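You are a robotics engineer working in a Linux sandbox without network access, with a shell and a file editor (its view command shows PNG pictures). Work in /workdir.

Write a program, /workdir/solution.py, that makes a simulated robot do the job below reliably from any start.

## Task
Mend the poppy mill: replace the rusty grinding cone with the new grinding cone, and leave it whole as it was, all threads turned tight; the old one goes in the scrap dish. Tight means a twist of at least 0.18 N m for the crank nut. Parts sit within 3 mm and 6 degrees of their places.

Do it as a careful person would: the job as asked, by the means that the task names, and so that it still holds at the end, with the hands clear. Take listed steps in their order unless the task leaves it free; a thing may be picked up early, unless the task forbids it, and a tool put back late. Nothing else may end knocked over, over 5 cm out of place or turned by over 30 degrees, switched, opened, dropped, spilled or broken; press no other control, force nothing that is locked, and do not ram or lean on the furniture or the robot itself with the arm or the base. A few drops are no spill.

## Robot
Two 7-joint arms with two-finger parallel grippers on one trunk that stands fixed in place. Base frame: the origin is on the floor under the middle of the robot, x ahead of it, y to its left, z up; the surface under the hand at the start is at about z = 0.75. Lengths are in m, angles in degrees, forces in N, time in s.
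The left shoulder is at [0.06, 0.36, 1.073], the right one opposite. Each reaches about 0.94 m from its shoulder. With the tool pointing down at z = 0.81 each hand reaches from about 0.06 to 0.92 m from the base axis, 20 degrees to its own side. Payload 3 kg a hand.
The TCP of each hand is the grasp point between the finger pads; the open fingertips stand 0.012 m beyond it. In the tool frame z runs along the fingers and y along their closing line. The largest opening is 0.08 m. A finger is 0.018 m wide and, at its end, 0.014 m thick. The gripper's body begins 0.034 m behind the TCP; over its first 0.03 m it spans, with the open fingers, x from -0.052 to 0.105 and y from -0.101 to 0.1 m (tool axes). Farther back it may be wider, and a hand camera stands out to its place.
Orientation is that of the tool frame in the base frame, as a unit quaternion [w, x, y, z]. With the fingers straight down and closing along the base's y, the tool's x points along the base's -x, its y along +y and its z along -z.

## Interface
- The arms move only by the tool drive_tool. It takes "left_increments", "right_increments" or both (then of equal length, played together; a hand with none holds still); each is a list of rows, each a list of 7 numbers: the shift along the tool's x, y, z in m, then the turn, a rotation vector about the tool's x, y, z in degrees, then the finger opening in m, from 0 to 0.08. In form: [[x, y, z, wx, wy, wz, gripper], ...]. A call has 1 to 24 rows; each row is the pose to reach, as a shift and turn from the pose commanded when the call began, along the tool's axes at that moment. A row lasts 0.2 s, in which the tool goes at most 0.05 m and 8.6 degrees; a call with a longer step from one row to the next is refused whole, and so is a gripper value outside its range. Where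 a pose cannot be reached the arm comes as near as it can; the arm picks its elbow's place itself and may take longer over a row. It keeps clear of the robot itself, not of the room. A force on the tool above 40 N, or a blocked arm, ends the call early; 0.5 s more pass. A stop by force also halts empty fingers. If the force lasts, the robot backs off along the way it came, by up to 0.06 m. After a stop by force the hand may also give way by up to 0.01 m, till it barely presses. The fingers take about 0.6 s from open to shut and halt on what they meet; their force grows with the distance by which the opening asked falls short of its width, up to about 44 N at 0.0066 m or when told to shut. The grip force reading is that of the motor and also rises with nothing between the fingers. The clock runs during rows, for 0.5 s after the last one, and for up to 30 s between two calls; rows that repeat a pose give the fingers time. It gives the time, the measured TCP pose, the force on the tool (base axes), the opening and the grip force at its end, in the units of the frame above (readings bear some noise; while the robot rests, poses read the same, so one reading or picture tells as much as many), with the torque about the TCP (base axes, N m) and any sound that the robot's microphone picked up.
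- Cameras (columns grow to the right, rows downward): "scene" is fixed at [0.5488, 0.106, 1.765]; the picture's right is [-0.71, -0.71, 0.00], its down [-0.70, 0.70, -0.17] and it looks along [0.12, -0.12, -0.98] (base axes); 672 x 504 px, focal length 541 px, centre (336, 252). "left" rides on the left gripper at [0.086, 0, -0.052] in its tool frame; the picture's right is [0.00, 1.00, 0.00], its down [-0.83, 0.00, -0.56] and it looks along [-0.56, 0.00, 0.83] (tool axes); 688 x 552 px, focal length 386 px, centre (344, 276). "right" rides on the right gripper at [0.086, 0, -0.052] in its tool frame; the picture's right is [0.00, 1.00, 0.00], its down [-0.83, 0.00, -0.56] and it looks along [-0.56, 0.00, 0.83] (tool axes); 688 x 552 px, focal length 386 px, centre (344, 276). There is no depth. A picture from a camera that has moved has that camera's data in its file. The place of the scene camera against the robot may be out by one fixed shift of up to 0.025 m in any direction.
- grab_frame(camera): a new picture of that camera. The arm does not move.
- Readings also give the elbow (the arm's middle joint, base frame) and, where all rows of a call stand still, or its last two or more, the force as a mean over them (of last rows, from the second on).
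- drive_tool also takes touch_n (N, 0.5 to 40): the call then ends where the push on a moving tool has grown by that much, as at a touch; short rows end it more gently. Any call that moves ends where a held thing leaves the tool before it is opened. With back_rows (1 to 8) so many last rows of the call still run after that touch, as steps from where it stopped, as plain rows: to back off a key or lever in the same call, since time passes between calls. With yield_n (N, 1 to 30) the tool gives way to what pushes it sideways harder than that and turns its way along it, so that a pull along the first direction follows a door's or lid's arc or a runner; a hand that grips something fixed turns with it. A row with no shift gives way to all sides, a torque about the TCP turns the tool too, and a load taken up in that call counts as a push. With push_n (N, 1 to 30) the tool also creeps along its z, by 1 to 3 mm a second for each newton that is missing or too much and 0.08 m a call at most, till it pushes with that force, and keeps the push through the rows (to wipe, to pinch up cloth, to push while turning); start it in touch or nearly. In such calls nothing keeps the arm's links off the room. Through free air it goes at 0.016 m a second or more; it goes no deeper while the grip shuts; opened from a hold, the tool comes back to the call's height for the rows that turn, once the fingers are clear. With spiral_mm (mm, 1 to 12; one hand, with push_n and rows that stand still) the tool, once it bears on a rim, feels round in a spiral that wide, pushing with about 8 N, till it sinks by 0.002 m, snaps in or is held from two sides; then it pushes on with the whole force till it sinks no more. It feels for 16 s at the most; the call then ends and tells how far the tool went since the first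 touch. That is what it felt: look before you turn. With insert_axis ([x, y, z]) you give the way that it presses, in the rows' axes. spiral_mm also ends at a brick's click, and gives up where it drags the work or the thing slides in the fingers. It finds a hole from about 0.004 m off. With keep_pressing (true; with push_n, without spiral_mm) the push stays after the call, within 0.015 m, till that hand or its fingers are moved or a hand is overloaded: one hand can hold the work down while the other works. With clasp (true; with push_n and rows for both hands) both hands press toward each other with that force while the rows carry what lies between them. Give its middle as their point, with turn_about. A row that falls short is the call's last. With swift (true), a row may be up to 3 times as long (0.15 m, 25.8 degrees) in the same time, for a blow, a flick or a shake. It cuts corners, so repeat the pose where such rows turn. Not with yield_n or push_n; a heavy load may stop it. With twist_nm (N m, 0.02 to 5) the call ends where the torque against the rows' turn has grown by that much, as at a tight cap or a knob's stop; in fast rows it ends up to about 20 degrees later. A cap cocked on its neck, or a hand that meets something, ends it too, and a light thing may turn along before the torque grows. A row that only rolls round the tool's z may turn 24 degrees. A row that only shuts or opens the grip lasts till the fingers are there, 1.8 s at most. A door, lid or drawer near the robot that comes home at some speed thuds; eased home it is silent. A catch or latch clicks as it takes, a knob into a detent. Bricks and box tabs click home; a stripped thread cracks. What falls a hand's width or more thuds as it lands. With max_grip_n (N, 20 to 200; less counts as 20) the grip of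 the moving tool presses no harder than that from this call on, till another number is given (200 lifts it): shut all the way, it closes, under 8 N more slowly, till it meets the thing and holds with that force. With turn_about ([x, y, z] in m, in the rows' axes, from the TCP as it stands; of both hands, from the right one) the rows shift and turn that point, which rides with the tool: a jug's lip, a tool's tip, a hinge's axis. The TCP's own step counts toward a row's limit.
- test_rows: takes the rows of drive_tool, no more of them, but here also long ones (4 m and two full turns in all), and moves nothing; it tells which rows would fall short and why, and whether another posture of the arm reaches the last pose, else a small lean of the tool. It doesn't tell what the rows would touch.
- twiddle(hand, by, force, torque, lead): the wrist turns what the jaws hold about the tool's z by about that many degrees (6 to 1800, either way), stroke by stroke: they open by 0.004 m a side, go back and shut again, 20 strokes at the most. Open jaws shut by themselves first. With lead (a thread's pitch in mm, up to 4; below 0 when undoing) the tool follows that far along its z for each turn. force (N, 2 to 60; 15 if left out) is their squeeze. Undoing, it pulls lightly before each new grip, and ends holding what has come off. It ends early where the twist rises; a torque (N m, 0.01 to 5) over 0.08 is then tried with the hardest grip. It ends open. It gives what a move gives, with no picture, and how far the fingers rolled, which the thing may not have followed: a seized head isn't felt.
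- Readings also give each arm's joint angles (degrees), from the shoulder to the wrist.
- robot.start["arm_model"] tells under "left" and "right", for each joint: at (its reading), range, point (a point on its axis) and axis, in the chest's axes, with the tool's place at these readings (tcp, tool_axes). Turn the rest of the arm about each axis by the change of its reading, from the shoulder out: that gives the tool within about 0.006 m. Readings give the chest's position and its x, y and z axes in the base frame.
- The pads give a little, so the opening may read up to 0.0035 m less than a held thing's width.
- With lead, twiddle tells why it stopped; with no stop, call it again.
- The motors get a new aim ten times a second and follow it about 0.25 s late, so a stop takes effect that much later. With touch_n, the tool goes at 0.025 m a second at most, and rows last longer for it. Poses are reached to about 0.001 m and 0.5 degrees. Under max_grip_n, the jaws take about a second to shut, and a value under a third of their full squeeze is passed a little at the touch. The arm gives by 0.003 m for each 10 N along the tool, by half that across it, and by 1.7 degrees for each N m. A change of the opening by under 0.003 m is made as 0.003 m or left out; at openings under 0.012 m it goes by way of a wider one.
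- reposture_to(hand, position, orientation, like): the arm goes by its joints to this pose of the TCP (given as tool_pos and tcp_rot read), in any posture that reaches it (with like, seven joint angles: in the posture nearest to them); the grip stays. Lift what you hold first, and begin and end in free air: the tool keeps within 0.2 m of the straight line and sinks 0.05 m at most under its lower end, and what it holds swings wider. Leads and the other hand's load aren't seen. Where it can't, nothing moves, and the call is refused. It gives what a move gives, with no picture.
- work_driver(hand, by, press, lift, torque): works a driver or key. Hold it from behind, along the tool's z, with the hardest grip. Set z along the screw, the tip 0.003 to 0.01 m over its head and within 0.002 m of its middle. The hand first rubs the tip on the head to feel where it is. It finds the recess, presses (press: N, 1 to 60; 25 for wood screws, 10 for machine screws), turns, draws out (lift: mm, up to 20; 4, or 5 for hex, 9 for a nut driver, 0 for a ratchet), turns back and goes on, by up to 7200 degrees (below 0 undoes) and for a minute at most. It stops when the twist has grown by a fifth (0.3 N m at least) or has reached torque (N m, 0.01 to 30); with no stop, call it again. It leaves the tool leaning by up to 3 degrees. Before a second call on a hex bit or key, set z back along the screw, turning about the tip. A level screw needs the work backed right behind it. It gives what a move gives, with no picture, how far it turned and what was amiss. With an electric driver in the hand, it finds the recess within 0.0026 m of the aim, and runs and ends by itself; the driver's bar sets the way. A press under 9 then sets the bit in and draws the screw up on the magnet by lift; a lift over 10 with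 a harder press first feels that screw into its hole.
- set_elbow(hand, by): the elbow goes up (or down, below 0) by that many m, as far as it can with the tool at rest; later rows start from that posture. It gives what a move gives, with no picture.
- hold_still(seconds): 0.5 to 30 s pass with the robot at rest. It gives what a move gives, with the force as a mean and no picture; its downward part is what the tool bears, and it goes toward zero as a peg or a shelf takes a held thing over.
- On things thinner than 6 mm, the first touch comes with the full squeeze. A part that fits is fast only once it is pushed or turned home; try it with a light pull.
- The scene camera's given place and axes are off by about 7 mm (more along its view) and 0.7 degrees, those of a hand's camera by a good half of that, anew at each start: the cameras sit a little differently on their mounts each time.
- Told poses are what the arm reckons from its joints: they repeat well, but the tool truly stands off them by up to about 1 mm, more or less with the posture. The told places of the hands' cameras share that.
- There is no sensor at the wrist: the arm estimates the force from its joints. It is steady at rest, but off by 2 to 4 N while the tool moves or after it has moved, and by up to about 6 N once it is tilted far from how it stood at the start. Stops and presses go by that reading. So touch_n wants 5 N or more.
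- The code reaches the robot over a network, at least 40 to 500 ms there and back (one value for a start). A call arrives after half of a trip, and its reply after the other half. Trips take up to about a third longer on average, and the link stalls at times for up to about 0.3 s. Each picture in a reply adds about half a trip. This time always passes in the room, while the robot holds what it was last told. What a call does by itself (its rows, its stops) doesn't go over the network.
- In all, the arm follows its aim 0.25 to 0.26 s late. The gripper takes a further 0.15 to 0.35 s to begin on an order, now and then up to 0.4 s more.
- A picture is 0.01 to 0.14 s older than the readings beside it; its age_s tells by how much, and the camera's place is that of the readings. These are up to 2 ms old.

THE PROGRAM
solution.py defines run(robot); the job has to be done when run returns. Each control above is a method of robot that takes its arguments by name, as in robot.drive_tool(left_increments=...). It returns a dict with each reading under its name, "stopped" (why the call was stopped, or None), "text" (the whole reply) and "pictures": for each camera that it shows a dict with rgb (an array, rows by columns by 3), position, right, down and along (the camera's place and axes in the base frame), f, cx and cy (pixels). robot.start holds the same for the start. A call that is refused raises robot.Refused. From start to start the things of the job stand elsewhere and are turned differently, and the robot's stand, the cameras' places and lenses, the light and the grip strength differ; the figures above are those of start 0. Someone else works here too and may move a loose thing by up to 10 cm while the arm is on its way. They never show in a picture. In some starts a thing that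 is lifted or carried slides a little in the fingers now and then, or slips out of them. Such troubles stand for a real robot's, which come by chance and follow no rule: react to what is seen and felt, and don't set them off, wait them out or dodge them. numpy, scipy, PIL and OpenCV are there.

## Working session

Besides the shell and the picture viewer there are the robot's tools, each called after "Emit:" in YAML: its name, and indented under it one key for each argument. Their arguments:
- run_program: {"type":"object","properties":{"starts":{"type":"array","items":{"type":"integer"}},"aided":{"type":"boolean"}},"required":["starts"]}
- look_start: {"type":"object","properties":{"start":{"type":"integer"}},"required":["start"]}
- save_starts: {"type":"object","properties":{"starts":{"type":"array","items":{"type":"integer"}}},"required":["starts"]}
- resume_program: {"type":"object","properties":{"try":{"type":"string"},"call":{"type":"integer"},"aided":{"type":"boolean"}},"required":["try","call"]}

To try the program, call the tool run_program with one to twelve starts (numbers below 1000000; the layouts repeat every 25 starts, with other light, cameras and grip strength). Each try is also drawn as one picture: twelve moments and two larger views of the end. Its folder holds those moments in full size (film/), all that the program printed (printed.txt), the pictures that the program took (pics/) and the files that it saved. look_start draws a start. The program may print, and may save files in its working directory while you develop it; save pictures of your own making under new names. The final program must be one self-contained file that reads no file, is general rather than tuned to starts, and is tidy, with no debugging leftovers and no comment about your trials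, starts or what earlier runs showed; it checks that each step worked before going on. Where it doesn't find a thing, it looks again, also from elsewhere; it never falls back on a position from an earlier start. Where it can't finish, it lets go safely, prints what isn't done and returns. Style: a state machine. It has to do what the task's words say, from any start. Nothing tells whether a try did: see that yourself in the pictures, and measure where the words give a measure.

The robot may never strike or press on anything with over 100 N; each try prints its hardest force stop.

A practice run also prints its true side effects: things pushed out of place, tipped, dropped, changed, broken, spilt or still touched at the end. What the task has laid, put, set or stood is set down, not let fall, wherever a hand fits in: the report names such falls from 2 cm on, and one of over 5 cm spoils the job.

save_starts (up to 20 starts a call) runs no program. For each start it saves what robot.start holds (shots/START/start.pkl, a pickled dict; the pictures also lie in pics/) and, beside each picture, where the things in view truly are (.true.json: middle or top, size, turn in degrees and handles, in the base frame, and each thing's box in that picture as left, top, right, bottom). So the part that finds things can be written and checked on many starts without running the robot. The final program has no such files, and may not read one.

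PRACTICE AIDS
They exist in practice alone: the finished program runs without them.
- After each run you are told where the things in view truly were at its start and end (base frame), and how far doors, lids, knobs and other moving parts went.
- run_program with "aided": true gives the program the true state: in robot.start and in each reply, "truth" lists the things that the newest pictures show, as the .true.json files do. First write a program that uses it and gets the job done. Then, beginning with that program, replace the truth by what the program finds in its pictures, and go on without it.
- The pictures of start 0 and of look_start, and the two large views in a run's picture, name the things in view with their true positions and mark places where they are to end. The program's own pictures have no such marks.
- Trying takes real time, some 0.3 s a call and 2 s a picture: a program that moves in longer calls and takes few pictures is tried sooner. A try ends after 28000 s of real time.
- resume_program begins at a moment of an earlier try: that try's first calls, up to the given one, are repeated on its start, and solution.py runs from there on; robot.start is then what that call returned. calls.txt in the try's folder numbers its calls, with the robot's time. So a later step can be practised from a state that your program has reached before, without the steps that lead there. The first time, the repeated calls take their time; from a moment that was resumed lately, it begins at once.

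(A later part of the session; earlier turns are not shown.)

```bash
cd /workdir; cut -c1-230 runs/007_start0/printed.txt | head -46; echo; cut -c1-260 runs/009_start1/printed.txt
```

```text
[174.4] at cone: p[ 0.6318 -0.1844  0.8096] e[ 0.3 -0.2 -0.5] dp[-1.2  0.6  0.1] de[ 0.3 -0.2 -0.5] f[-0.6 -0.8 -0.3] t[-0.08  0.01 -0.01] gap 0.0445 gf 0.1 q4,7 50.5,45.7  ['stops so far: 1, the hardest at 40 N']
[177.0] grip: p[ 0.6315 -0.1843  0.8082] e[ 0.3 -0.2 -0.6] dp[-1.5  0.7 -1.3] de[ 0.3 -0.2 -0.6] f[-0.6 -0.7 -0.9] t[-0.04 -0.05  0.05] gap 0.0175 gf 26.7 q4,7 50.5,45.7  ['stops so far: 1, the hardest at 40 N']
[180.8] over: p[0.7642 0.0193 0.957 ] e[ 0.2 -0.1 -0.1] dp[-0.8 -0.7  0. ] de[ 0.2 -0.1 -0.1] f[ 0.  -1.4 -0.2] t[ 0.14  0.07 -0.13] gap 0.0175 gf 26.2 q4,7 53.2,27.3  ['stops so far: 1, the hardest at 40 N']
        grinding cone ([0.766, 0.02, 0.933], 134.0, 0)
[184.1] in: p[0.7647 0.0196 0.9348] e[ 0.3 -0.2 -0.1] dp[-0.3 -0.4 -0.2] de[ 0.3 -0.2 -0.1] f[ 0.2 -1.  -1.3] t[ 0.09  0.03 -0.04] gap 0.0175 gf 26.6 q4,7 54.9,27.4  ['stops so far: 1, the hardest at 40 N']
        grinding cone ([0.766, 0.02, 0.911], 134.0, 0)
[188.5] in: p[0.7644 0.0201 0.8683] e[ 0.3 -0.2 -0.1] dp[-0.6  0.1  0.3] de[ 0.3 -0.2 -0.1] f[-1.2  0.2 -0.3] t[-0.04 -0.03 -0.04] gap 0.0175 gf 26.5 q4,7 57.2,27.6  ['stops so far: 1, the hardest at 40 N']
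        grinding cone ([0.766, 0.02, 0.911], 134.0, 0)
        grinding cone ([0.765, 0.02, 0.844], 134.0, 0)
[196.8] at bridge: p[0.4605 0.1015 0.7632] e[ -0.    0.5 -90.5] dp[ 0.5  1.5 -0.3] de[ 0.5 -0.  -0.5] f[-1.9  0.8 -1.2] t[-0.16 -0.08 -0.12] gap 0.0445 gf 0.0 q4,7 138.5,-40.4  ['stops so far: 1, the hardest at 40 N']
[199.2] grip: p[0.4607 0.1019 0.7628] e[  0.1   0.4 -90.5] dp[ 0.7  1.9 -0.7] de[ 0.4 -0.1 -0.5] f[-2.1  1.  -0.9] t[-0.12 -0.16 -0.14] gap 0.0217 gf 26.1 q4,7 138.5,-40.4  ['stops so far: 1, the hardest at 40 N']
[204.2] over: p[0.7639 0.0189 0.9225] e[  0.1   0.2 -90.4] dp[-1.1 -1.1  0.5] de[ 0.2 -0.1 -0.4] f[-1.7  0.1 -3.1] t[-0.06 -0.17 -0.08] gap 0.0217 gf 25.9 q4,7 55.5,-58.7  ['stops so far: 1, the hardest at 40 N']
        bearing bridge ([0.764, 0.017, 0.914], -90.0, 0)
[206.4] in: p[0.764  0.0189 0.9146] e[  0.1   0.2 -90.4] dp[-1.  -1.1  0. ] de[ 0.2 -0.1 -0.4] f[-1.3 -0.2 -1. ] t[-0.02 -0.18  0.  ] gap 0.0217 gf 25.8 q4,7 55.7,-58.7 stopped in row 6 (left hand): the force on the tool changed b
        bearing bridge ([0.765, 0.017, 0.907], -90.0, 0)
        bearing bridge ([0.764, 0.015, 0.905], -89.0, 23)
[215.2] at hub: p[0.5028 0.282  0.7651] e[  0.2   0.2 -90.5] dp[1.8 1.  0.6] de[ 0.2 -0.2 -0.5] f[-1.5  1.7 -0.1] t[-0.3  -0.24  0.  ] gap 0.0448 gf 0.0 q4,7 144.1,-66.5  ['stops so far: 1, the hardest at 40 N']
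[217.5] grip: p[0.5026 0.2818 0.7643] e[  0.2   0.2 -90.4] dp[ 1.6  0.8 -0.2] de[ 0.2 -0.2 -0.4] f[-1.4  1.4 -0.7] t[-0.26 -0.1  -0.19] gap 0.0217 gf 26.1 q4,7 144.1,-66.4  ['stops so far: 1, the hardest at 40 N']
[223.5] over: p[0.7643 0.0204 0.9221] e[  0.2   0.3 -90.4] dp[-0.7  0.4 -0.9] de[ 0.3 -0.2 -0.4] f[-2.   0.1 -0.4] t[-0.04 -0.11  0.03] gap 0.0217 gf 25.9 q4,7 55.8,-58.4  ['stops so far: 1, the hardest at 40 N']
        mill crank ([0.763, -0.022, 0.929], -92.0, 0)
[225.7] in: p[0.7644 0.0196 0.9153] e[  0.2   0.3 -90.4] dp[-0.6 -0.4  0. ] de[ 0.3 -0.2 -0.4] f[-1.5 -0.3  0.5] t[ 0.11 -0.21 -0.13] gap 0.0217 gf 25.8 q4,7 55.7,-58.3 stopped in row 5 (left hand): the force on the tool changed b
        mill crank ([0.763, -0.023, 0.92], -92.0, 3)
        mill crank ([0.762, -0.023, 0.905], -94.0, 7)
[235.3] at nut: p[0.5585 0.1013 0.7651] e[ 0.3 -0.2 -0.3] dp[-0.5  1.3  0.6] de[ 0.3 -0.2 -0.3] f[-1.3 -0.4 -1.6] t[ 0.05 -0.18  0.11] gap 0.0445 gf 0.0 q4,7 122.5,32.5  ['stops so far: 1, the hardest at 40 N']
[237.7] grip: p[0.5585 0.1014 0.7651] e[ 0.3 -0.1 -0.3] dp[-0.5  1.4  0.6] de[ 0.3 -0.1 -0.3] f[-1.5 -0.3 -1.5] t[ 0.02 -0.2   0.12] gap 0.0255 gf 26.4 q4,7 122.5,32.5  ['stops so far: 1, the hardest at 40 N']
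[241.7] over: p[0.7645 0.0197 0.9306] e[-0.1 -0.5 69.6] dp[-0.5 -0.3  0.6] de[ 0.5 -0.2 -0.4] f[-2.6 -1.4 -0.4] t[ 0.13 -0.05 -0.04] gap 0.0255 gf 26.4 q4,7 55.5,94.3  ['stops so far: 1, the hardest at 40 N']
        crank nut ([0.765, 0.02, 0.924], -177.0, 1)
[244.9] in: p[0.7649 0.0193 0.9127] e[-0.  -0.4 69.6] dp[-0.1 -0.7  0. ] de[ 0.4 -0.2 -0.4] f[ 2.2 -1.6 -0.3] t[0.13 0.16 0.09] gap 0.0255 gf 26.6 q4,7 55.9,94.3 stopped in row 11 (left hand): the force on the tool changed by as m
        crank nut ([0.765, 0.02, 0.906], -177.0, 0)
[246.1] press: p[0.7649 0.0193 0.9127] e[-0.  -0.4 69.6] dp[-0.1 -0.7  1. ] de[ 0.4 -0.2 -0.4] f[ 2.3 -1.5 -0.2] t[0.12 0.18 0.11] gap 0.0255 gf 26.5 q4,7 55.9,94.3  ['stops so far: 1, the hardest at 40 N']
[249.4] turn0: p[0.7656 0.0195 0.9119] e[ -0.3   0.3 159.5] dp[ 0.6 -0.5  1.1] de[ 0.2 -0.4 -0.5] f[ 4.9 -1.3  0.5] t[-0.06 -0.15  0.01] gap 0.0255 gf 22.1 q4,7 55.3,-163.5  ['stops so far: 1, the hardest at 40 N']
        crank nut ([0.765, 0.02, 0.905], -88.0, 0)
[253.9] ret: p[0.7641 0.0198 0.9112] e[-0.1 -0.1 70. ] dp[-0.9 -0.2  0.4] de[ 0.1 -0.1  0. ] f[-1.3 -0.2 -1.3] t[ 0.   -0.07 -0.05] gap 0.0376 gf 0.1 q4,7 56.2,93.4  ['stops so far: 1, the hardest at 40 N']
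[260.2] turn1: p[0.7651 0.0199 0.9107] e[ -0.2   0.3 159.5] dp[ 0.1 -0.1  0.9] de[ 0.1 -0.4 -0.5] f[ 8.1 -1.1 -1. ] t[-0.28  0.02  0.05] gap 0.0255 gf 17.1 q4,7 55.5,-164.0  ['stops so far: 1, the hardest at 40 N']
        crank nut ([0.765, 0.02, 0.904], 2.0, 0)
[265.0] ret: p[0.7646 0.0198 0.9102] e[ 0.  -0.2 70.2] dp[-0.4 -0.2  0.4] de[ 0.2 -0.   0.2] f[-0.8  0.1 -0.8] t[-0.17 -0.17 -0.09] gap 0.0376 gf 0.0 q4,7 56.2,93.1  ['stops so far: 1, the hardest at 40 N']
[269.3] turn2: p[0.7647 0.0196 0.9093] e[ -0.3   0.2 159.4] dp[-0.3 -0.4  0.4] de[ 0.2 -0.3 -0.6] f[ 1.3  3.3 -0.3] t[-0.16 -0.13 -0.02] gap 0.0255 gf 16.5 q4,7 55.7,-164.4  ['stops so far: 1, the hardest at 40 N']
        crank nut ([0.765, 0.02, 0.903], 92.0, 0)
[273.2] ret: p[0.7643 0.0192 0.9091] e[ 0.1 -0.2 70. ] dp[-0.7 -0.8  0.2] de[0.3 0.  0. ] f[-1.5 -0.8 -1.9] t[-0.06 -0.01 -0.12] gap 0.0376 gf 0.1 q4,7 56.1,92.7  ['stops so far: 1, the hardest at 40 N']
[279.3] turn3: p[0.7654 0.0191 0.9084] e[ -0.2   0.3 159.4] dp[ 0.4 -0.9  0.5] de[ 0.1 -0.4 -0.6] f[ 5.5  0.2 -0.6] t[-0.16  0.04 -0.02] gap 0.0255 gf 17.2 q4,7 55.4,-164.6  ['stops so far: 1, the hardest at 40 N']
        crank nut ([0.765, 0.02, 0.902], -178.0, 0)
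[283.7] ret: p[0.7641 0.0201 0.9085] e[-0.1 -0.2 70. ] dp[-0.9  0.1  0.6] de[ 0.1 -0.2  0. ] f[-3.2 -1.6 -1.3] t[ 0.09 -0.45 -0.18] gap 0.0376 gf 0.0 q4,7 57.1,92.4  ['stops so far: 1, the hardest at 40 N']
[289.8] turn4: p[0.7647 0.0197 0.9077] e[ -0.2   0.3 159.4] dp[-0.3 -0.3  0.7] de[ 0.1 -0.4 -0.6] f[ 4.  -2.3 -1.8] t[-0.15  0.06 -0.09] gap 0.0255 gf 17.5 q4,7 56.0,-164.6  ['stops so far: 1, the hardest at 40 N']
        crank nut ([0.765, 0.02, 0.901], -88.0, 0)
[294.5] ret: p[0.7647 0.02   0.9077] e[ 0.1 -0.1 70.3] dp[-0.3 -0.   0.7] de[0.1 0.1 0.3] f[-1.9  0.7 -0.4] t[-0.3  -0.24  0.02] gap 0.0376 gf 0.0 q4,7 56.0,92.5  ['stops so far: 1, the hardest at 40 N']

        grinding cone ([0.695, -0.246, 0.784], -116.0, 0)
        scrap dish None
[6.7] m0: p[ 0.7054 -0.0816  0.9907] e[0. 0. 0.] dp[ 0.4 -1.6  0.7] de[0. 0. 0.] f[-1.3  1.2 -0.3] t[-0.19 -0.2   0.34] gap 0.045 gf 0.0 q4,7 85.6,26.2  
[9.0] m1: p[ 0.7655 -0.0802  0.9454] e[0. 0. 0.] dp[ 0.5 -0.2  0.4] de[0. 0. 0.] f[-0.6  0.   0.9] t[-0.09  0.07  0.07] gap 0.045 gf 0.0 q4,7 67.1,24.4  
[16.5] m4: p[ 0.7648 -0.0796  0.9454] e[  -0.1    0.1 -121.9] dp[0. 0. 0.] de[0. 0. 0.] f[-1.3 -0.2 -0.8] t[-0.12 -0.05 -0.03] gap 0.045 gf 0.1 q4,7 62.6,118.7  ['right hand out of reach, approached as far as the arm can: row 2 (row 2: joint 7 at its end (1 is
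        grinding cone ([0.695, -0.246, 0.784], -116.0, 0)
        scrap dish ([0.71, 0.125, 0.771], -90.0, 0)
        grinding cone ([0.695, -0.246, 0.784], -116.0, 0)
        grinding cone ([0.695, -0.246, 0.784], -116.0, 0)
[30.9] at cone: p[ 0.6953 -0.2467  0.8101] e[ -0.1  -0.2 -90. ] dp[ 0.3 -0.7  0.6] de[-0.2  0.1 -0. ] f[-2.2  0.8 -0.4] t[-0.14 -0.15  0.09] gap 0.045 gf 0.1 q4,7 98.9,61.4  
[33.0] grip: p[ 0.6953 -0.2465  0.8102] e[ -0.1  -0.2 -90. ] dp[ 0.3 -0.5  0.7] de[-0.2  0.1 -0. ] f[-2.   1.  -0.5] t[-0.16 -0.11  0.09] gap 0.0164 gf 27.2 q4,7 98.9,61.5  
        grinding cone ([0.696, -0.246, 0.784], -113.0, 0)
[35.7] lift: p[ 0.6951 -0.2463  0.9598] e[ -0.1  -0.2 -90. ] dp[ 0.1 -0.3 -0.2] de[-0.2  0.1 -0. ] f[ 0.   0.8 -0.5] t[-0.05  0.01  0.23] gap 0.0164 gf 27.2 q4,7 98.2,63.2  
        grinding cone ([0.695, -0.246, 0.934], -113.0, 0)
[39.1] carry: p[ 0.5158 -0.081   0.9591] e[ 0.  -0.1 -0.1] dp[ 0.8 -1.  -0.9] de[ 0.  -0.1 -0.1] f[-0.7  0.6 -1.2] t[-0.11 -0.15 -0.01] gap 0.0161 gf 25.9 q4,7 123.1,-11.2  
        grinding cone ([0.516, -0.08, 0.928], -23.0, 0)
[41.2] low: p[ 0.5158 -0.0806  0.8089] e[ 0.1 -0.1 -0.2] dp[ 0.8 -0.6 -1.1] de[ 0.1 -0.1 -0.2] f[-1.4  2.4 -0.7] t[-0.44 -0.19  0.12] gap 0.0161 gf 26.3 q4,7 123.3,-15.0  
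        grinding cone ([0.516, -0.08, 0.778], -23.0, 0)
[43.3] down: p[ 0.5155 -0.0803  0.8027] e[ 0.1  0.  -0.2] dp[ 0.5 -0.3  0. ] de[ 0.1 -0.  -0.2] f[0.  0.  0.5] t[-0.21 -0.12  0.12] gap 0.0161 gf 26.0 q4,7 123.0,-15.0 stopped in row 4 (right hand): the force on the tool changed by as much as was asked; the co
        grinding cone ([0.516, -0.08, 0.772], -23.0, 0)
        scrap dish ([0.71, 0.125, 0.771], -90.0, 0)
```

```bash
cd /workdir; cut -c1-250 runs/008_start0/printed.txt | tail -50 | sed 's/ e\[[^]]*\] dp\[[^]]*\] de\[[^]]*\]//; s/\[.stops so far[^]]*\]//' | cut -c1-210; echo;  cut -c1-420 runs/013_start1/printed.txt runs/012_start18/printed.txt | sed 's/ e\[[^]]*\] dp\[[^]]*\] de\[[^]]*\]//'
```

```text
[24.4] do: p[0.7649 0.0188 0.9043] f[-2.   0.1  0. ] t[-0.4  -0.23  0.18] gap 0.0255 gf 26.3 q4,7 55.9,-43.0  
        crank nut ([0.765, 0.02, 0.898], -97.0, 0)
        poppy mill ([0.765, 0.02, 0.832], -90.0, 0)
[25.8] do: p[0.7648 0.0188 0.9043] f[-1.2  0.9 -0.2] t[-0.16 -0.06  0.25] gap 0.0255 gf 26.0 q4,7 55.9,-45.3  
[26.7] do: p[0.7648 0.0188 0.9043] f[-2.1  1.6 -0.2] t[-0.17 -0.09  0.44] gap 0.0255 gf 26.2 q4,7 55.9,-47.7  
        crank nut ([0.765, 0.02, 0.898], -102.0, 0)
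        poppy mill ([0.765, 0.02, 0.832], -90.0, 0)
[27.9] do: p[0.7648 0.0188 0.9043] f[-3.4  1.2  0.1] t[-0.21 -0.31  0.2 ] gap 0.0255 gf 26.2 q4,7 55.8,-49.9  
[28.8] do: p[0.7648 0.0188 0.9043] f[-2.6  0.8 -0.4] t[ 0.05 -0.01  0.33] gap 0.0255 gf 26.2 q4,7 55.7,-52.2  
        crank nut ([0.765, 0.02, 0.898], -106.0, 0)
        poppy mill ([0.765, 0.02, 0.832], -90.0, 0)
[30.0] do: p[0.7647 0.0188 0.9043] f[-0.7 -0.9 -1.1] t[-0.31 -0.25  0.42] gap 0.0255 gf 25.9 q4,7 55.7,-54.7  
[31.0] do: p[0.7647 0.0188 0.9043] f[-1.9  0.6 -1. ] t[-0.11 -0.03  0.49] gap 0.0255 gf 26.2 q4,7 55.7,-56.9  
        crank nut ([0.765, 0.02, 0.898], -111.0, 0)
        poppy mill ([0.765, 0.02, 0.832], -90.0, 0)
[32.2] do: p[0.7646 0.0188 0.9043] f[-1.1 -0.1 -1.1] t[ 0.13 -0.01  0.59] gap 0.0255 gf 26.4 q4,7 55.8,-59.2  
[33.1] do: p[0.7646 0.0187 0.9043] f[-2.4  0.8 -0.6] t[-0.34 -0.27  0.48] gap 0.0258 gf 27.6 q4,7 55.7,-61.8  
        crank nut ([0.765, 0.02, 0.898], -113.0, 0)
        poppy mill ([0.765, 0.02, 0.832], -90.0, 0)
[34.4] do: p[0.7646 0.0187 0.9043] f[-1.2 -1.1 -0.2] t[-0.19 -0.09  0.53] gap 0.0262 gf 29.1 q4,7 55.6,-64.1  
[35.9] do: p[0.7645 0.0188 0.9043] f[-3.   0.3 -0.1] t[ 0.02 -0.4   0.26] gap 0.0266 gf 26.6 q4,7 55.6,-67.0  
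        crank nut ([0.765, 0.02, 0.898], -114.0, 0)
        poppy mill ([0.765, 0.02, 0.832], -90.0, 0)
[37.5] open: p[0.7645 0.0188 0.9043] f[-2.1  0.  -0.8] t[-0.03 -0.28 -0.02] gap 0.0395 gf 0.1 q4,7 55.7,-67.1  
[38.6] grip: p[0.7645 0.0188 0.9043] f[-4.1  2.   1.4] t[-0.1  -0.31 -0.06] gap 0.0262 gf 44.3 q4,7 55.6,-67.1  
[39.5] do: p[0.7645 0.0188 0.9043] f[-1.5 -0.9 -1. ] t[-0.05 -0.34  0.49] gap 0.0262 gf 44.3 q4,7 55.6,-68.9  
[40.4] do: p[0.7645 0.0188 0.9043] f[-4.   0.9  2.2] t[-0.04 -0.04  0.61] gap 0.0266 gf 43.8 q4,7 55.6,-72.0  
        crank nut ([0.765, 0.02, 0.898], -117.0, 0)
        poppy mill ([0.765, 0.02, 0.832], -90.0, 0)
[41.6] do: p[0.7644 0.0187 0.9042] f[-2.2 -0.2 -0.3] t[0.15 0.17 0.43] gap 0.0266 gf 43.6 q4,7 55.7,-74.8  
[42.5] do: p[0.7644 0.0188 0.9043] f[-1.1 -0.7 -1.4] t[-0.26 -0.33  0.45] gap 0.027 gf 44.0 q4,7 55.7,-77.8  
        crank nut ([0.765, 0.02, 0.898], -118.0, 0)
        poppy mill ([0.765, 0.02, 0.832], -90.0, 0)
[43.8] do: p[0.7644 0.0189 0.9043] f[-1.3 -0.1 -2.1] t[0.07 0.03 0.51] gap 0.027 gf 44.3 q4,7 55.7,-80.8  
[44.7] do: p[0.7643 0.0187 0.9043] f[-3.7  0.3 -1.7] t[-0.17 -0.75  0.17] gap 0.027 gf 43.8 q4,7 55.7,-83.7  
        crank nut ([0.765, 0.02, 0.898], -118.0, 0)
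        poppy mill ([0.765, 0.02, 0.832], -90.0, 0)
[45.9] do: p[0.7645 0.0191 0.9043] f[-8.7  4.7  1. ] t[-0.05  0.    0.28] gap 0.027 gf 44.0 q4,7 55.6,-86.9  
[46.8] do: p[0.7641 0.0185 0.9043] f[-7.2  1.6 -2.1] t[-0.05 -0.34  0.24] gap 0.027 gf 44.0 q4,7 55.7,-89.6  
        crank nut ([0.765, 0.02, 0.898], -119.0, 0)
        poppy mill ([0.765, 0.02, 0.832], -90.0, 0)
[48.0] do: p[0.7645 0.0191 0.9043] f[-8.7  2.5 -0.3] t[-0.21 -0.51 -0.01] gap 0.027 gf 44.0 q4,7 55.6,-92.8  
[49.1] do: p[0.7641 0.0187 0.9043] f[-4.8 -1.6 -1.3] t[-0.1  -0.35  0.  ] gap 0.0266 gf 43.4 q4,7 55.9,-95.7  
        crank nut ([0.765, 0.02, 0.898], -119.0, 0)
        poppy mill ([0.765, 0.02, 0.832], -90.0, 0)
[51.6] open: p[0.7642 0.0188 0.9044] f[-2.7 -0.4 -1.2] t[-0.08 -0.3  -0.14] gap 0.0395 gf 0.0 q4,7 55.9,-95.9  
[54.2] push: p[0.7642 0.0188 0.9044] f[-5.2 -4.2  0. ] t[-0.04 -0.12 -0.21] gap 0.0266 gf 44.4 q4,7 55.8,-96.2  
        crank nut ([0.765, 0.02, 0.898], -119.0, 0)
        poppy mill ([0.765, 0.02, 0.832], -90.0, 0)
[56.3] open: p[0.7642 0.0188 0.9044] f[-2.6 -0.4 -1.1] t[-0.08 -0.3  -0.13] gap 0.0407 gf 0.0 q4,7 55.8,-96.2  

at t4.8 [765.7 -79.7 903.7] [-0.4  1.4  1.9] tz -0.01 gap 0.04 q7 3.6 
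{'by': -720, 'force': 30, 'torque': 1.0, 'lead': -1.25} t58.3 [765.1 -80.5 906.5] [-2.8 -0.1  0.5] tz 0.23 gap 0.0395 q7 -167.9 fingers rolled: -720.0 | strokes: 5
    [('mill crank', [0.765, -0.122, 0.897], -90.0, 0), ('crank nut', [0.765, -0.08, 0.9], -90.0, 0), ('poppy mill', [0.765, -0.08, 0.832], -90.0, 0)]
{'by': 1000, 'force': 20, 'torque': 0.3, 'lead': 1.25} t111.1 [765.1 -80.3 902.9] [-1.  -0.6  0.7] tz 0.09 gap 0.0398 q7 -27.6 fingers rolled: 744.0 | strokes: 6 | stopped: the twist at the wrist rose to the torque asked for
    [('mill crank', [0.765, -0.122, 0.897], -90.0, 0), ('crank nut', [0.765, -0.08, 0.898], -102.0, 0), ('poppy mill', [0.765, -0.08, 0.832], -90.0, 0)]
{'by': 200, 'force': 20, 'torque': 0.3, 'lead': 1.25} t133.3 [764.8 -80.  902.8] [0.4 1.2 0. ] tz 0.17 gap 0.0406 q7 -9.3 fingers rolled: 200.0 | strokes: 3
    [('mill crank', [0.765, -0.122, 0.897], -90.0, 0), ('crank nut', [0.765, -0.08, 0.898], -103.0, 0), ('poppy mill', [0.765, -0.08, 0.832], -90.0, 0)]
over t221.4 [764.   22.  943.8] [-0.3 -0.8 -1.2] tz 0.12 gap 0.0174 q7 -28.2 
spiral (1.5, 0) 6 3 t225.9 [763.7  23.7 927.5] [-0.7 -0.4  0.3] tz 0.01 gap 0.0174 q7 -28.2 the left tool went since the first touch: [-0.0003, 0.0015, -0.0131] | stopped in row 2 (left hand): it sank and bears again, or is held from two sides; the commanded pose is now the measured one
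    [('grinding cone', [0.764, 0.024, 0.911], -2.0, 0), ('poppy mill', [0.763, 0.023, 0.832], -89.0, 0)]
over t228.3 [762.   20.8 943.3] [ 0.   0.5 -1.4] tz 0.01 gap 0.0174 q7 -28.0 
spiral (-1.2, -1.2) 6 3 t233.0 [763.8  22.8 927.3] [-0.2  0.   0.2] tz 0.03 gap 0.0174 q7 -28.1 the left tool went since the first touch: [0.0016, 0.002, -0.0131] | stopped in row 2 (left hand): it sank and bears again, or is held from two sides; the commanded pose is now the measured one
    [('grinding cone', [0.764, 0.023, 0.911], -2.0, 0), ('poppy mill', [0.763, 0.023, 0.832], -89.0, 0)]
over t235.4 [762.3  24.4 943.9] [-0.9 -1.4 -2. ] tz 0.04 gap 0.0174 q7 -28.2 
spiral (0, 2.5) 6 4 t246.5 [762.1  23.6 867.9] [-0.1 -1.2  1. ] tz -0.02 gap 0.0171 q7 -27.6 the left tool went since the first touch: [-0.0015, 0.0002, 0.0] | stopped in row 2 (left hand): it sank and bears again, or is held from two sides; the commanded pose is now the measured one
    [('grinding cone', [0.763, 0.023, 0.851], 3.0, 1), ('poppy mill', [0.763, 0.023, 0.832], -89.0, 0)]
over t250.1 [762.   22.  943.3] [-0.4 -0.9 -0.6] tz -0.05 gap 0.0171 q7 -27.9 
spiral (0, 0) 4 2 t262.0 [762.6  23.7 867.9] [ 0.2 -0.7 -0.1] tz 0.1 gap 0.0165 q7 -28.0 the left tool went since the first touch: [-0.0002, 0.0011, -0.045] | stopped in row 2 (left hand): it sank and bears again, or is held from two sides; the commanded pose is now the measured one
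    [('grinding cone', [0.763, 0.023, 0.851], 12.0, 1), ('poppy mill', [0.763, 0.023, 0.832], -89.0, 0)]
```

```bash
cd /workdir; ls; ls dev dev/src; wc -l dev/src/*; cat dev/build.sh; cat dev/hook.py; cat dev/force.py; cat dev/mock.py
```

```text
__pycache__
dev
pics
runs
shots
solution.py
start0
dev:
a.py
ba.py
ba1.pkl
ba2.pkl
ba2.py
ba3.pkl
ba3.py
ba4.pkl
ba4.py
ba5.pkl
ba5.py
ba6.pkl
ba6.py
build.sh
c.png
cal.py
drops.py
ds.py
e1.py
e10.py
e11.py
e12.py
e13.py
e2.py
e3.py
e4.py
e5.py
e6.py
e7.py
e8.py
e9.py
elib.py
force.py
hook.py
lg.sh
lib0.py
lk.py
m1.png
m2.png
mock.py
mont.py
old
ov.py
prod.py
scan.py
src
t1.py
t10.py
t11.py
t12.py
t13.py
t14.py
t15.py
t16.py
t17.py
t18.py
t19.py
t2.py
t20.py
t21.py
t3.py
t4.py
t5.py
t6.py
t7.py
t8.py
t9.py

dev/src:
00_head.py
10_geom.py
20_shape.py
30_view.py
40_find.py
50_arm.py
60_plan.py
65_recognise.py
68_search.py
70_job.py
   17 dev/src/00_head.py
  102 dev/src/10_geom.py
  186 dev/src/20_shape.py
  205 dev/src/30_view.py
  100 dev/src/40_find.py
  198 dev/src/50_arm.py
  325 dev/src/60_plan.py
   75 dev/src/65_recognise.py
  141 dev/src/68_search.py
  579 dev/src/70_job.py
 1928 total
#!/bin/bash
cd /workdir/dev
cat src/*.py > /workdir/solution.py
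for f in "$@"; do cat $f >> /workdir/solution.py; done
python -m py_compile /workdir/solution.py && wc -l /workdir/solution.py


# ================================================================ DEV HOOK
import pickle as _pk, time as _tm, traceback as _tb
np.set_printoptions(precision=1, suppress=True, linewidth=250)
_LOG = open('log.txt', 'w'); _S = dict(n=0, clock=0.0, truth={}, fresh={}, looks=[], job=None)
_NAMES = {'crank nut': 'crank nut', 'crank': 'mill crank', 'bearing bridge': 'bearing bridge', 'rusty grinding cone': 'rusty grinding cone', 'new grinding cone': 'grinding cone'}
_CENTRE = {'crank nut': (0, 0, 8), 'crank': (41.4, 0, 21), 'bearing bridge': (0, 0, 4.5), 'rusty grinding cone': (0, 0, 22), 'new grinding cone': (0, 0, 22)}
def _log(*a): print(f"[{_S['n']} {_S['clock']:.0f}]", *a, file=_LOG, flush=True)
def _p(pose): return 'None' if pose is None else f"{pose.p*1e3} y{pose.yaw:.1f} t{pose.tilt:.1f}"
def _err(part, pose):
    t = _S['fresh'].get(_NAMES[part.name])
    if t is None: return 'no truth'
    s = f"true {np.array(t['centre'])*1e3} y{t['yaw']} t{t['tilt']}"
    return s if pose is None else f"ERR {(pose(vec(*_CENTRE[part.name])*MM)-t['centre'])*1e3} " + s
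def _short(t): return t.replace('the force on the tool changed by as much as was asked','TOUCH').replace('; the commanded pose is now the measured one','').replace('stopped in ','').replace(' (left hand)','').replace(' (right hand)','').split('; the commanded pose now')[0][:110]
class _Robot:
    def __init__(s, r): s._r = r; s.start = r.start; s.Refused = r.Refused; s._see(r.start)
    def _see(s, o):
        if o.get('truth') and o.get('pictures'):
            _S['fresh'] = {t['name']: t for t in o['truth']}; _S['truth'].update(_S['fresh'])
    def __getattr__(s, name):
        def call(**kw):
            try: o = getattr(s._r, name)(**kw)
            except s.Refused as e:
                _S['n'] += 1; _log('REFUSED', name, str(e)[:300]); raise
            _S['n'] += 1; _S['clock'] = o.get('clock', _S['clock']); s._see(o); _S['last'] = o
            if name == 'grab_frame':
                pic = {k: v for k, v in o['pictures'][kw['camera']].items() if k != 'rgb'}; job = _S['job']; b = job.bench
                _S['looks'].append(dict(n=_S['n'], cam=kw['camera'], pic=pic, truth=o.get('truth'), gaps={a.side: a.gap for a in job.arms}, mounts={a.side: (a.mount.p, a.mount.R) for a in job.arms}, state=_S.get('state'),
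                    part=job.part and job.part.name, poses={k: (v.p, v.R) for k, v in [('mill', b.mill), ('board', b.board), ('dish', b.dish), ('scene', job.scene_camera), ('hold', job.arm.hold)] + [(a.side, a.eye) for a in job.arms] + [(p.name, p.pose) for p in b.parts] if v}))
            if name == 'reposture_to': _log('   REPOSTURE', o[kw['hand'] + '_joint angles'], _short(o['stopped'] or ''))
            if name == 'twiddle':
                h = kw['hand']; _log(f"   TW {kw} -> {np.array(o[h+'_tool_pos'])*1e3} f{np.array(o[h+'_contact_force'])} gap{o[h+'_finger_gap']*1e3:.1f} gf{o[h+'_grasp_force']} q7 {o[h+'_joint angles'][-1]}", [l[:150] for l in o['text'].split('\n') if not l.startswith(('left_', 'right_', 'chest', 'clock', 'stops so')) and 'joints allow' not in l])
            if name == 'drive_tool':
                h = 'left' if 'left_increments' in kw else 'right'; rows = kw[h + '_increments']
                extra = [l[:130] for l in o['text'].split('\n') if not l.startswith(('left_', 'right_', 'chest', 'clock', 'stopped', 'stops so')) and 'joints allow' not in l]
                _log(f"   {h[0]} {len(rows)}r {np.array(rows[-1][:3])*1e3} {np.array(rows[-1][3:6])} g{rows[-1][6]*1e3:.0f} { {k: v for k, v in kw.items() if 'incr' not in k} or ''} -> {np.array(o[h+'_tool_pos'])*1e3} f{np.array(o[h+'_contact_force'])} tz{o[h+'_wrist_torque'][2]} gap{o[h+'_finger_gap']*1e3:.1f} gf{o[h+'_grasp_force']} q {[round(q) for q in o[h+'_joint angles']]}", _short(o['stopped'] or ''), extra or '')
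            return o
        return call
def _wrap_state(name):
    f = getattr(Job, name)
    def g(self, *a, **k):
        _S['state'] = name; _log('STATE', name, self.part and self.part.name, *[x * 1e3 if isinstance(x, np.ndarray) else _tb.format_exc() for x in a if isinstance(x, (np.ndarray, Exception))]); return f(self, *a, **k)
    setattr(Job, name, g)
for _n in 'survey measure take_stock unscrew screw straighten make_room pick lift park scrap fit after_slip back_off search search_at seek_mill seek_dish inspect give_up'.split():
    if hasattr(Job, _n): _wrap_state(_n)
def _spy(name, show):
    f = globals()[name]
    def g(*a, **k):
        t = _tm.process_time(); r = f(*a, **k); _log(' ', name, show(r, *a), f'({_tm.process_time()-t:.1f}s)'); return r
    globals()[name] = g
def _col(part, v, pose): 
    c = v.colour(pose(part.core)); return None if c is None else (c + 4) / np.percentile(v.rgb[::4, ::4], 95) * 100
_spy('recognise', lambda r, b, part, views, *a: f"{part.name} q{r[0]:.2f} {_p(r[1])} {_err(part, r[1])} col{_col(part, views[-1], r[1])}")
_spy('recognise_on_spindle', lambda r, b, part, views: f"{part.name} q{r[0]:.2f} {_p(r[1])} {_err(part, r[1])} col{_col(part, views[-1], r[1])}")
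_spy('measure_hold', lambda r, v, part, handle, hold: f"{part.name} q{r[0]:.2f} was {hold.p*1e3} now {r[1].p*1e3} t{(FLIP@r[1]).tilt:.1f} {_p(v.tool@r[1])} {_err(part, v.tool@r[1])}")
_spy('spot', lambda r, b, part, v, place, rad, askew: f"{part.name} askew={askew} " + ' | '.join(f"q{q:.2f} {_p(p)}" for q, p in sorted(r, key=lambda f: -f[0])[:2]) + ' ' + _err(part, max(r, key=lambda f: f[0])[1]))
_spy('measure_mill', lambda r, views, eye, mill: f"{_p(r[1])} was {_p(mill)} eye moved {(r[0].p-eye.p)*1e3} true {_S['truth'].get('poppy mill', {}).get('centre')}")
_spy('fit_mill', lambda r, *a: f"q{r[1]:.2f} {_p(r[0])}")
_spy('find_board', lambda r, *a: _p(r))
_spy('fit_dish', lambda r, *a: f"q{r[1]:.2f} {_p(r[0])} true {_S['fresh'].get('scrap dish', {}).get('centre')}")
_spy('likely_places', lambda r, b, part, ch: ' '.join(f"{p[:2]*1e3}r{q*1e3:.0f}" for p, q in r[:6]) + f' last {part.last_seen.p*1e3} ' + _err(part, None))
_plan = Bench.plan_grasp
def _pl(self, part, arms, *a):
    r = _plan(self, part, arms, *a)
    _log('  plan', part.name, r and f"{r[0].side} h{part.handles.index(r[1])} lean{lean_of(r[2]):.0f} askew{angle_between(-r[2].axis, part.pose.axis):.0f} open+{(r[3]-r[1].width)*1e3:.0f} at {r[2].inverse()(part.pose(r[1].middle))*1e3}"); return r
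Bench.plan_grasp = _pl
_lower = Job.lower
def _lo(self, tool): _log('  lower', f"lean{lean_of(tool):.0f}", _p(tool @ self.arm.hold)); return _lower(self, tool)
Job.lower = _lo
_mishap = Job.mishap
def _mis(self, what): _log('MISHAP', what); return _mishap(self, what)
Job.mishap = _mis
_spy('follow_mill', lambda r, v, m, o: f"q{r[1]:.2f} {_p(r[0])} was {_p(m)} true {_S['fresh'].get('poppy mill', {}).get('centre')}")
def run(robot):
    r = _Robot(robot)
    try:
        _S['job'] = job = Job(r); job.run()
        for p in job.bench.parts: _log('END', p.name, _p(p.pose))
    except Exception:
        _log(_tb.format_exc()); print('CRASH', _tb.format_exc()[-120:])
    finally:
        _pk.dump(_S['looks'], open('looks.pkl', 'wb')); print(f"calls {_S['n']} clock {_S['clock']:.0f}")

_run0 = run
def run(robot):
    if np.linalg.norm(np.array(robot.start['pictures']['scene']['position']) - np.array(_FORCE)) < 1e-3:
        ov = Job.overview
        def blind(self):
            v = ov(self); v.rgb = v.rgb * 0 + 120; v.smooth = v.smooth * 0 + 120; return v
        Job.overview = blind; print('BLIND')
    _run0(robot)
_FORCE = [0.2491, 0.0516, 2.0602]
import prod; from prod import *
class Refused(Exception): pass
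class Mock:
    Refused=Refused
    def __init__(s,n):
        s.start=pickle.load(open(f'../shots/{n}/start.pkl','rb')); s.T=shot_truth(n); s.o=dict(s.start); s.clock=0; s.calls=0
        s.pose={h:tool_of(s.start,h) for h in('left','right')}; s.gap={'left':.08,'right':.08}; s.turns=0; s.job=None; s.pics=0; s.notes=[]; s.jump=[0,0,(-15,18,70,-170)[n%4]]
    def reply(s,stopped=None):
        for h,p in s.pose.items():
            q=Rotation.from_matrix(p.R).as_quat(); s.o[h+'_tcp_rot']=[q[3],*q[:3]]; s.o[h+'_tool_pos']=p.p; s.o[h+'_finger_gap']=s.gap[h]
            arm=[a for a in s.job.arms if a.side==h][0]; s.o[h+'_joint angles']=[0]*6+[arm.wrist(p)]; s.o[h+'_wrist_torque']=[0,0,max(0,-s.turns*360*.02+.15)]
        s.o['stopped']=stopped; s.o['text']=''; s.calls+=1; return s.o
    def grab_frame(s,camera):
        s.pics+=1; s.clock+=.3; pic=dict(s.start['pictures'][camera])
        if camera!='scene':
            c=s.pose[camera]@tool_of(s.start,camera).inverse()@told_camera(pic); pic.update(position=c.p,right=c.R[:,0],down=c.R[:,1],along=c.R[:,2])
        return dict(pictures={camera:pic})
    def drive_tool(s,**kw):
        h='left' if 'left_increments' in kw else 'right'; rows=np.array(kw[h+'_increments']); arm=[a for a in s.job.arms if a.side==h][0]; b=s.job.bench
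        assert len(rows)<=24,len(rows); prev=np.zeros(7); p0=s.pose[h]; stop=None
        for r in rows:
            a=np.linalg.norm(turn_of(turn(prev[3:6]).T@turn(r[3:6]))); roll=np.abs(r[[0,1,3,4]]).max()<1e-9
            assert np.linalg.norm(r[:3]-prev[:3])<=.05 and a<=(24 if roll else 8.6),(r,prev,a)
            s.pose[h]=p=p0.nudged(r); s.clock+=.2 if 'touch_n' not in kw else max(.2,np.linalg.norm(r[:3]-prev[:3])/.025)
            j=backed(p,HAND_LENGTH).p-arm.shoulder; al=j@p.axis; st=np.hypot(np.linalg.norm(j-al*p.axis)-WRIST_OFFSET,al)
            if st>.7135 or not -209<arm.wrist(p)<119: s.notes.append(f'REACH {h} {p.p*1e3} {st:.4f} {arm.wrist(p):.0f}')
            part=s.job.part or b.nut; s.gap[h]=r[6] if r[6]>0 else (arm.handle if arm.part else part.handles[0]).width
            prev=r
        s.clock+=.8; return s.reply(stop)
    def twiddle(s,hand,by,force,torque,lead):
        d=max(min(by/360,2.5),-2.5); t=s.turns; s.turns=min(max(t-d,0),6.5); s.pose[hand]=s.pose[hand].raised((s.turns-t)*1.25e-3); s.clock+=60
        off=s.turns>=6.5 and by<0; s.gap[hand]=.0255 if off else .035; o=s.reply(); o[hand+'_grasp_force']=30 if off else 0
        o['text']='rose to the torque' if s.turns==0 else ''; return o
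    def reposture_to(s,**k): return s.reply()
def go(n,verbose=False,shift=None):
    r=Mock(n); T=r.T; mill=Pose((*T['crank nut']['centre'][:2],.762),about_z(-90)) if 'crank nut' in T else Pose((*T['poppy mill']['centre'][:2],.762),about_z(-90))
    cone=Pose(vec(*T['grinding cone']['centre'])-UP*.022) if 'grinding cone' in T else Pose(mill.p+vec(-.1,-.15,0)); dish=mill.shifted(vec(-.055,.205,0))
    if shift is not None: cone=cone.shifted(shift[0]); dish=dish.shifted(shift[1])
    prod.calibrate_eye=lambda v:(Pose((.086,0,-.052)),1); prod.find_mill=prod.fit_mill=lambda *a:(mill,1); prod.measure_mill=lambda v,e,m:(e,mill); prod.calibrate_scene=lambda v,*a:v.camera
    prod.find_board=lambda *a:mill.shifted(vec(.03,0,0)); prod.find_dish=prod.fit_dish=lambda *a:(dish,1); prod.hunt=lambda *a:[(1,cone)]; prod.judge=lambda *a:1
    prod.recognise=lambda b,p,v,g,*a:(1,g); prod.recognise_on_spindle=lambda b,p,v:(1,p.pose.turned(r.jump.pop()) if p is b.crank and job.threaded and r.jump else p.pose); prod.measure_hold=lambda v,p,hd,h:(1,h); prod.has_colour=lambda *a:True; prod.follow_mill=lambda v,m,o:(m,1); prod.refine=lambda v,s,p,*a:p; prod.sweep=lambda v,s,p,sh,*a:-np.linalg.norm(sh,axis=1)
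    r.job=job=Job(r); log=[]
    for name in('pick','park','scrap','fit','unscrew','screw','lower','straighten'):
        def w(name=name,f=getattr(job,name)):
            def g(*a):
                t=time.time(); x=f(*a); log.append(f"{name}:{job.part.name[:7]}:{job.arm.side[0]}@{np.round(job.arm.aim.p*1e3).astype(int)}y{(job.arm.aim@FLIP).yaw:.0f}l{lean_of(job.arm.aim):.0f}({time.time()-t:.1f})"); return x
            return g
        if name!='scrap' and name!='park': setattr(job,name,w())
    import traceback; gu=job.give_up; job.give_up=lambda e:(traceback.print_exc(),gu(e))
    t=time.time(); job.run(); print(n,mill.p[:2],cone.p[:2],f'calls {r.calls} pics {r.pics} clock {r.clock:.0f} cpu {time.time()-t:.0f}',len(log),r.notes[:2])
    if verbose: print(*log,sep='\n')
if __name__=='__main__':
    for n in map(int,sys.argv[1:]): go(n,len(sys.argv)<4)
```

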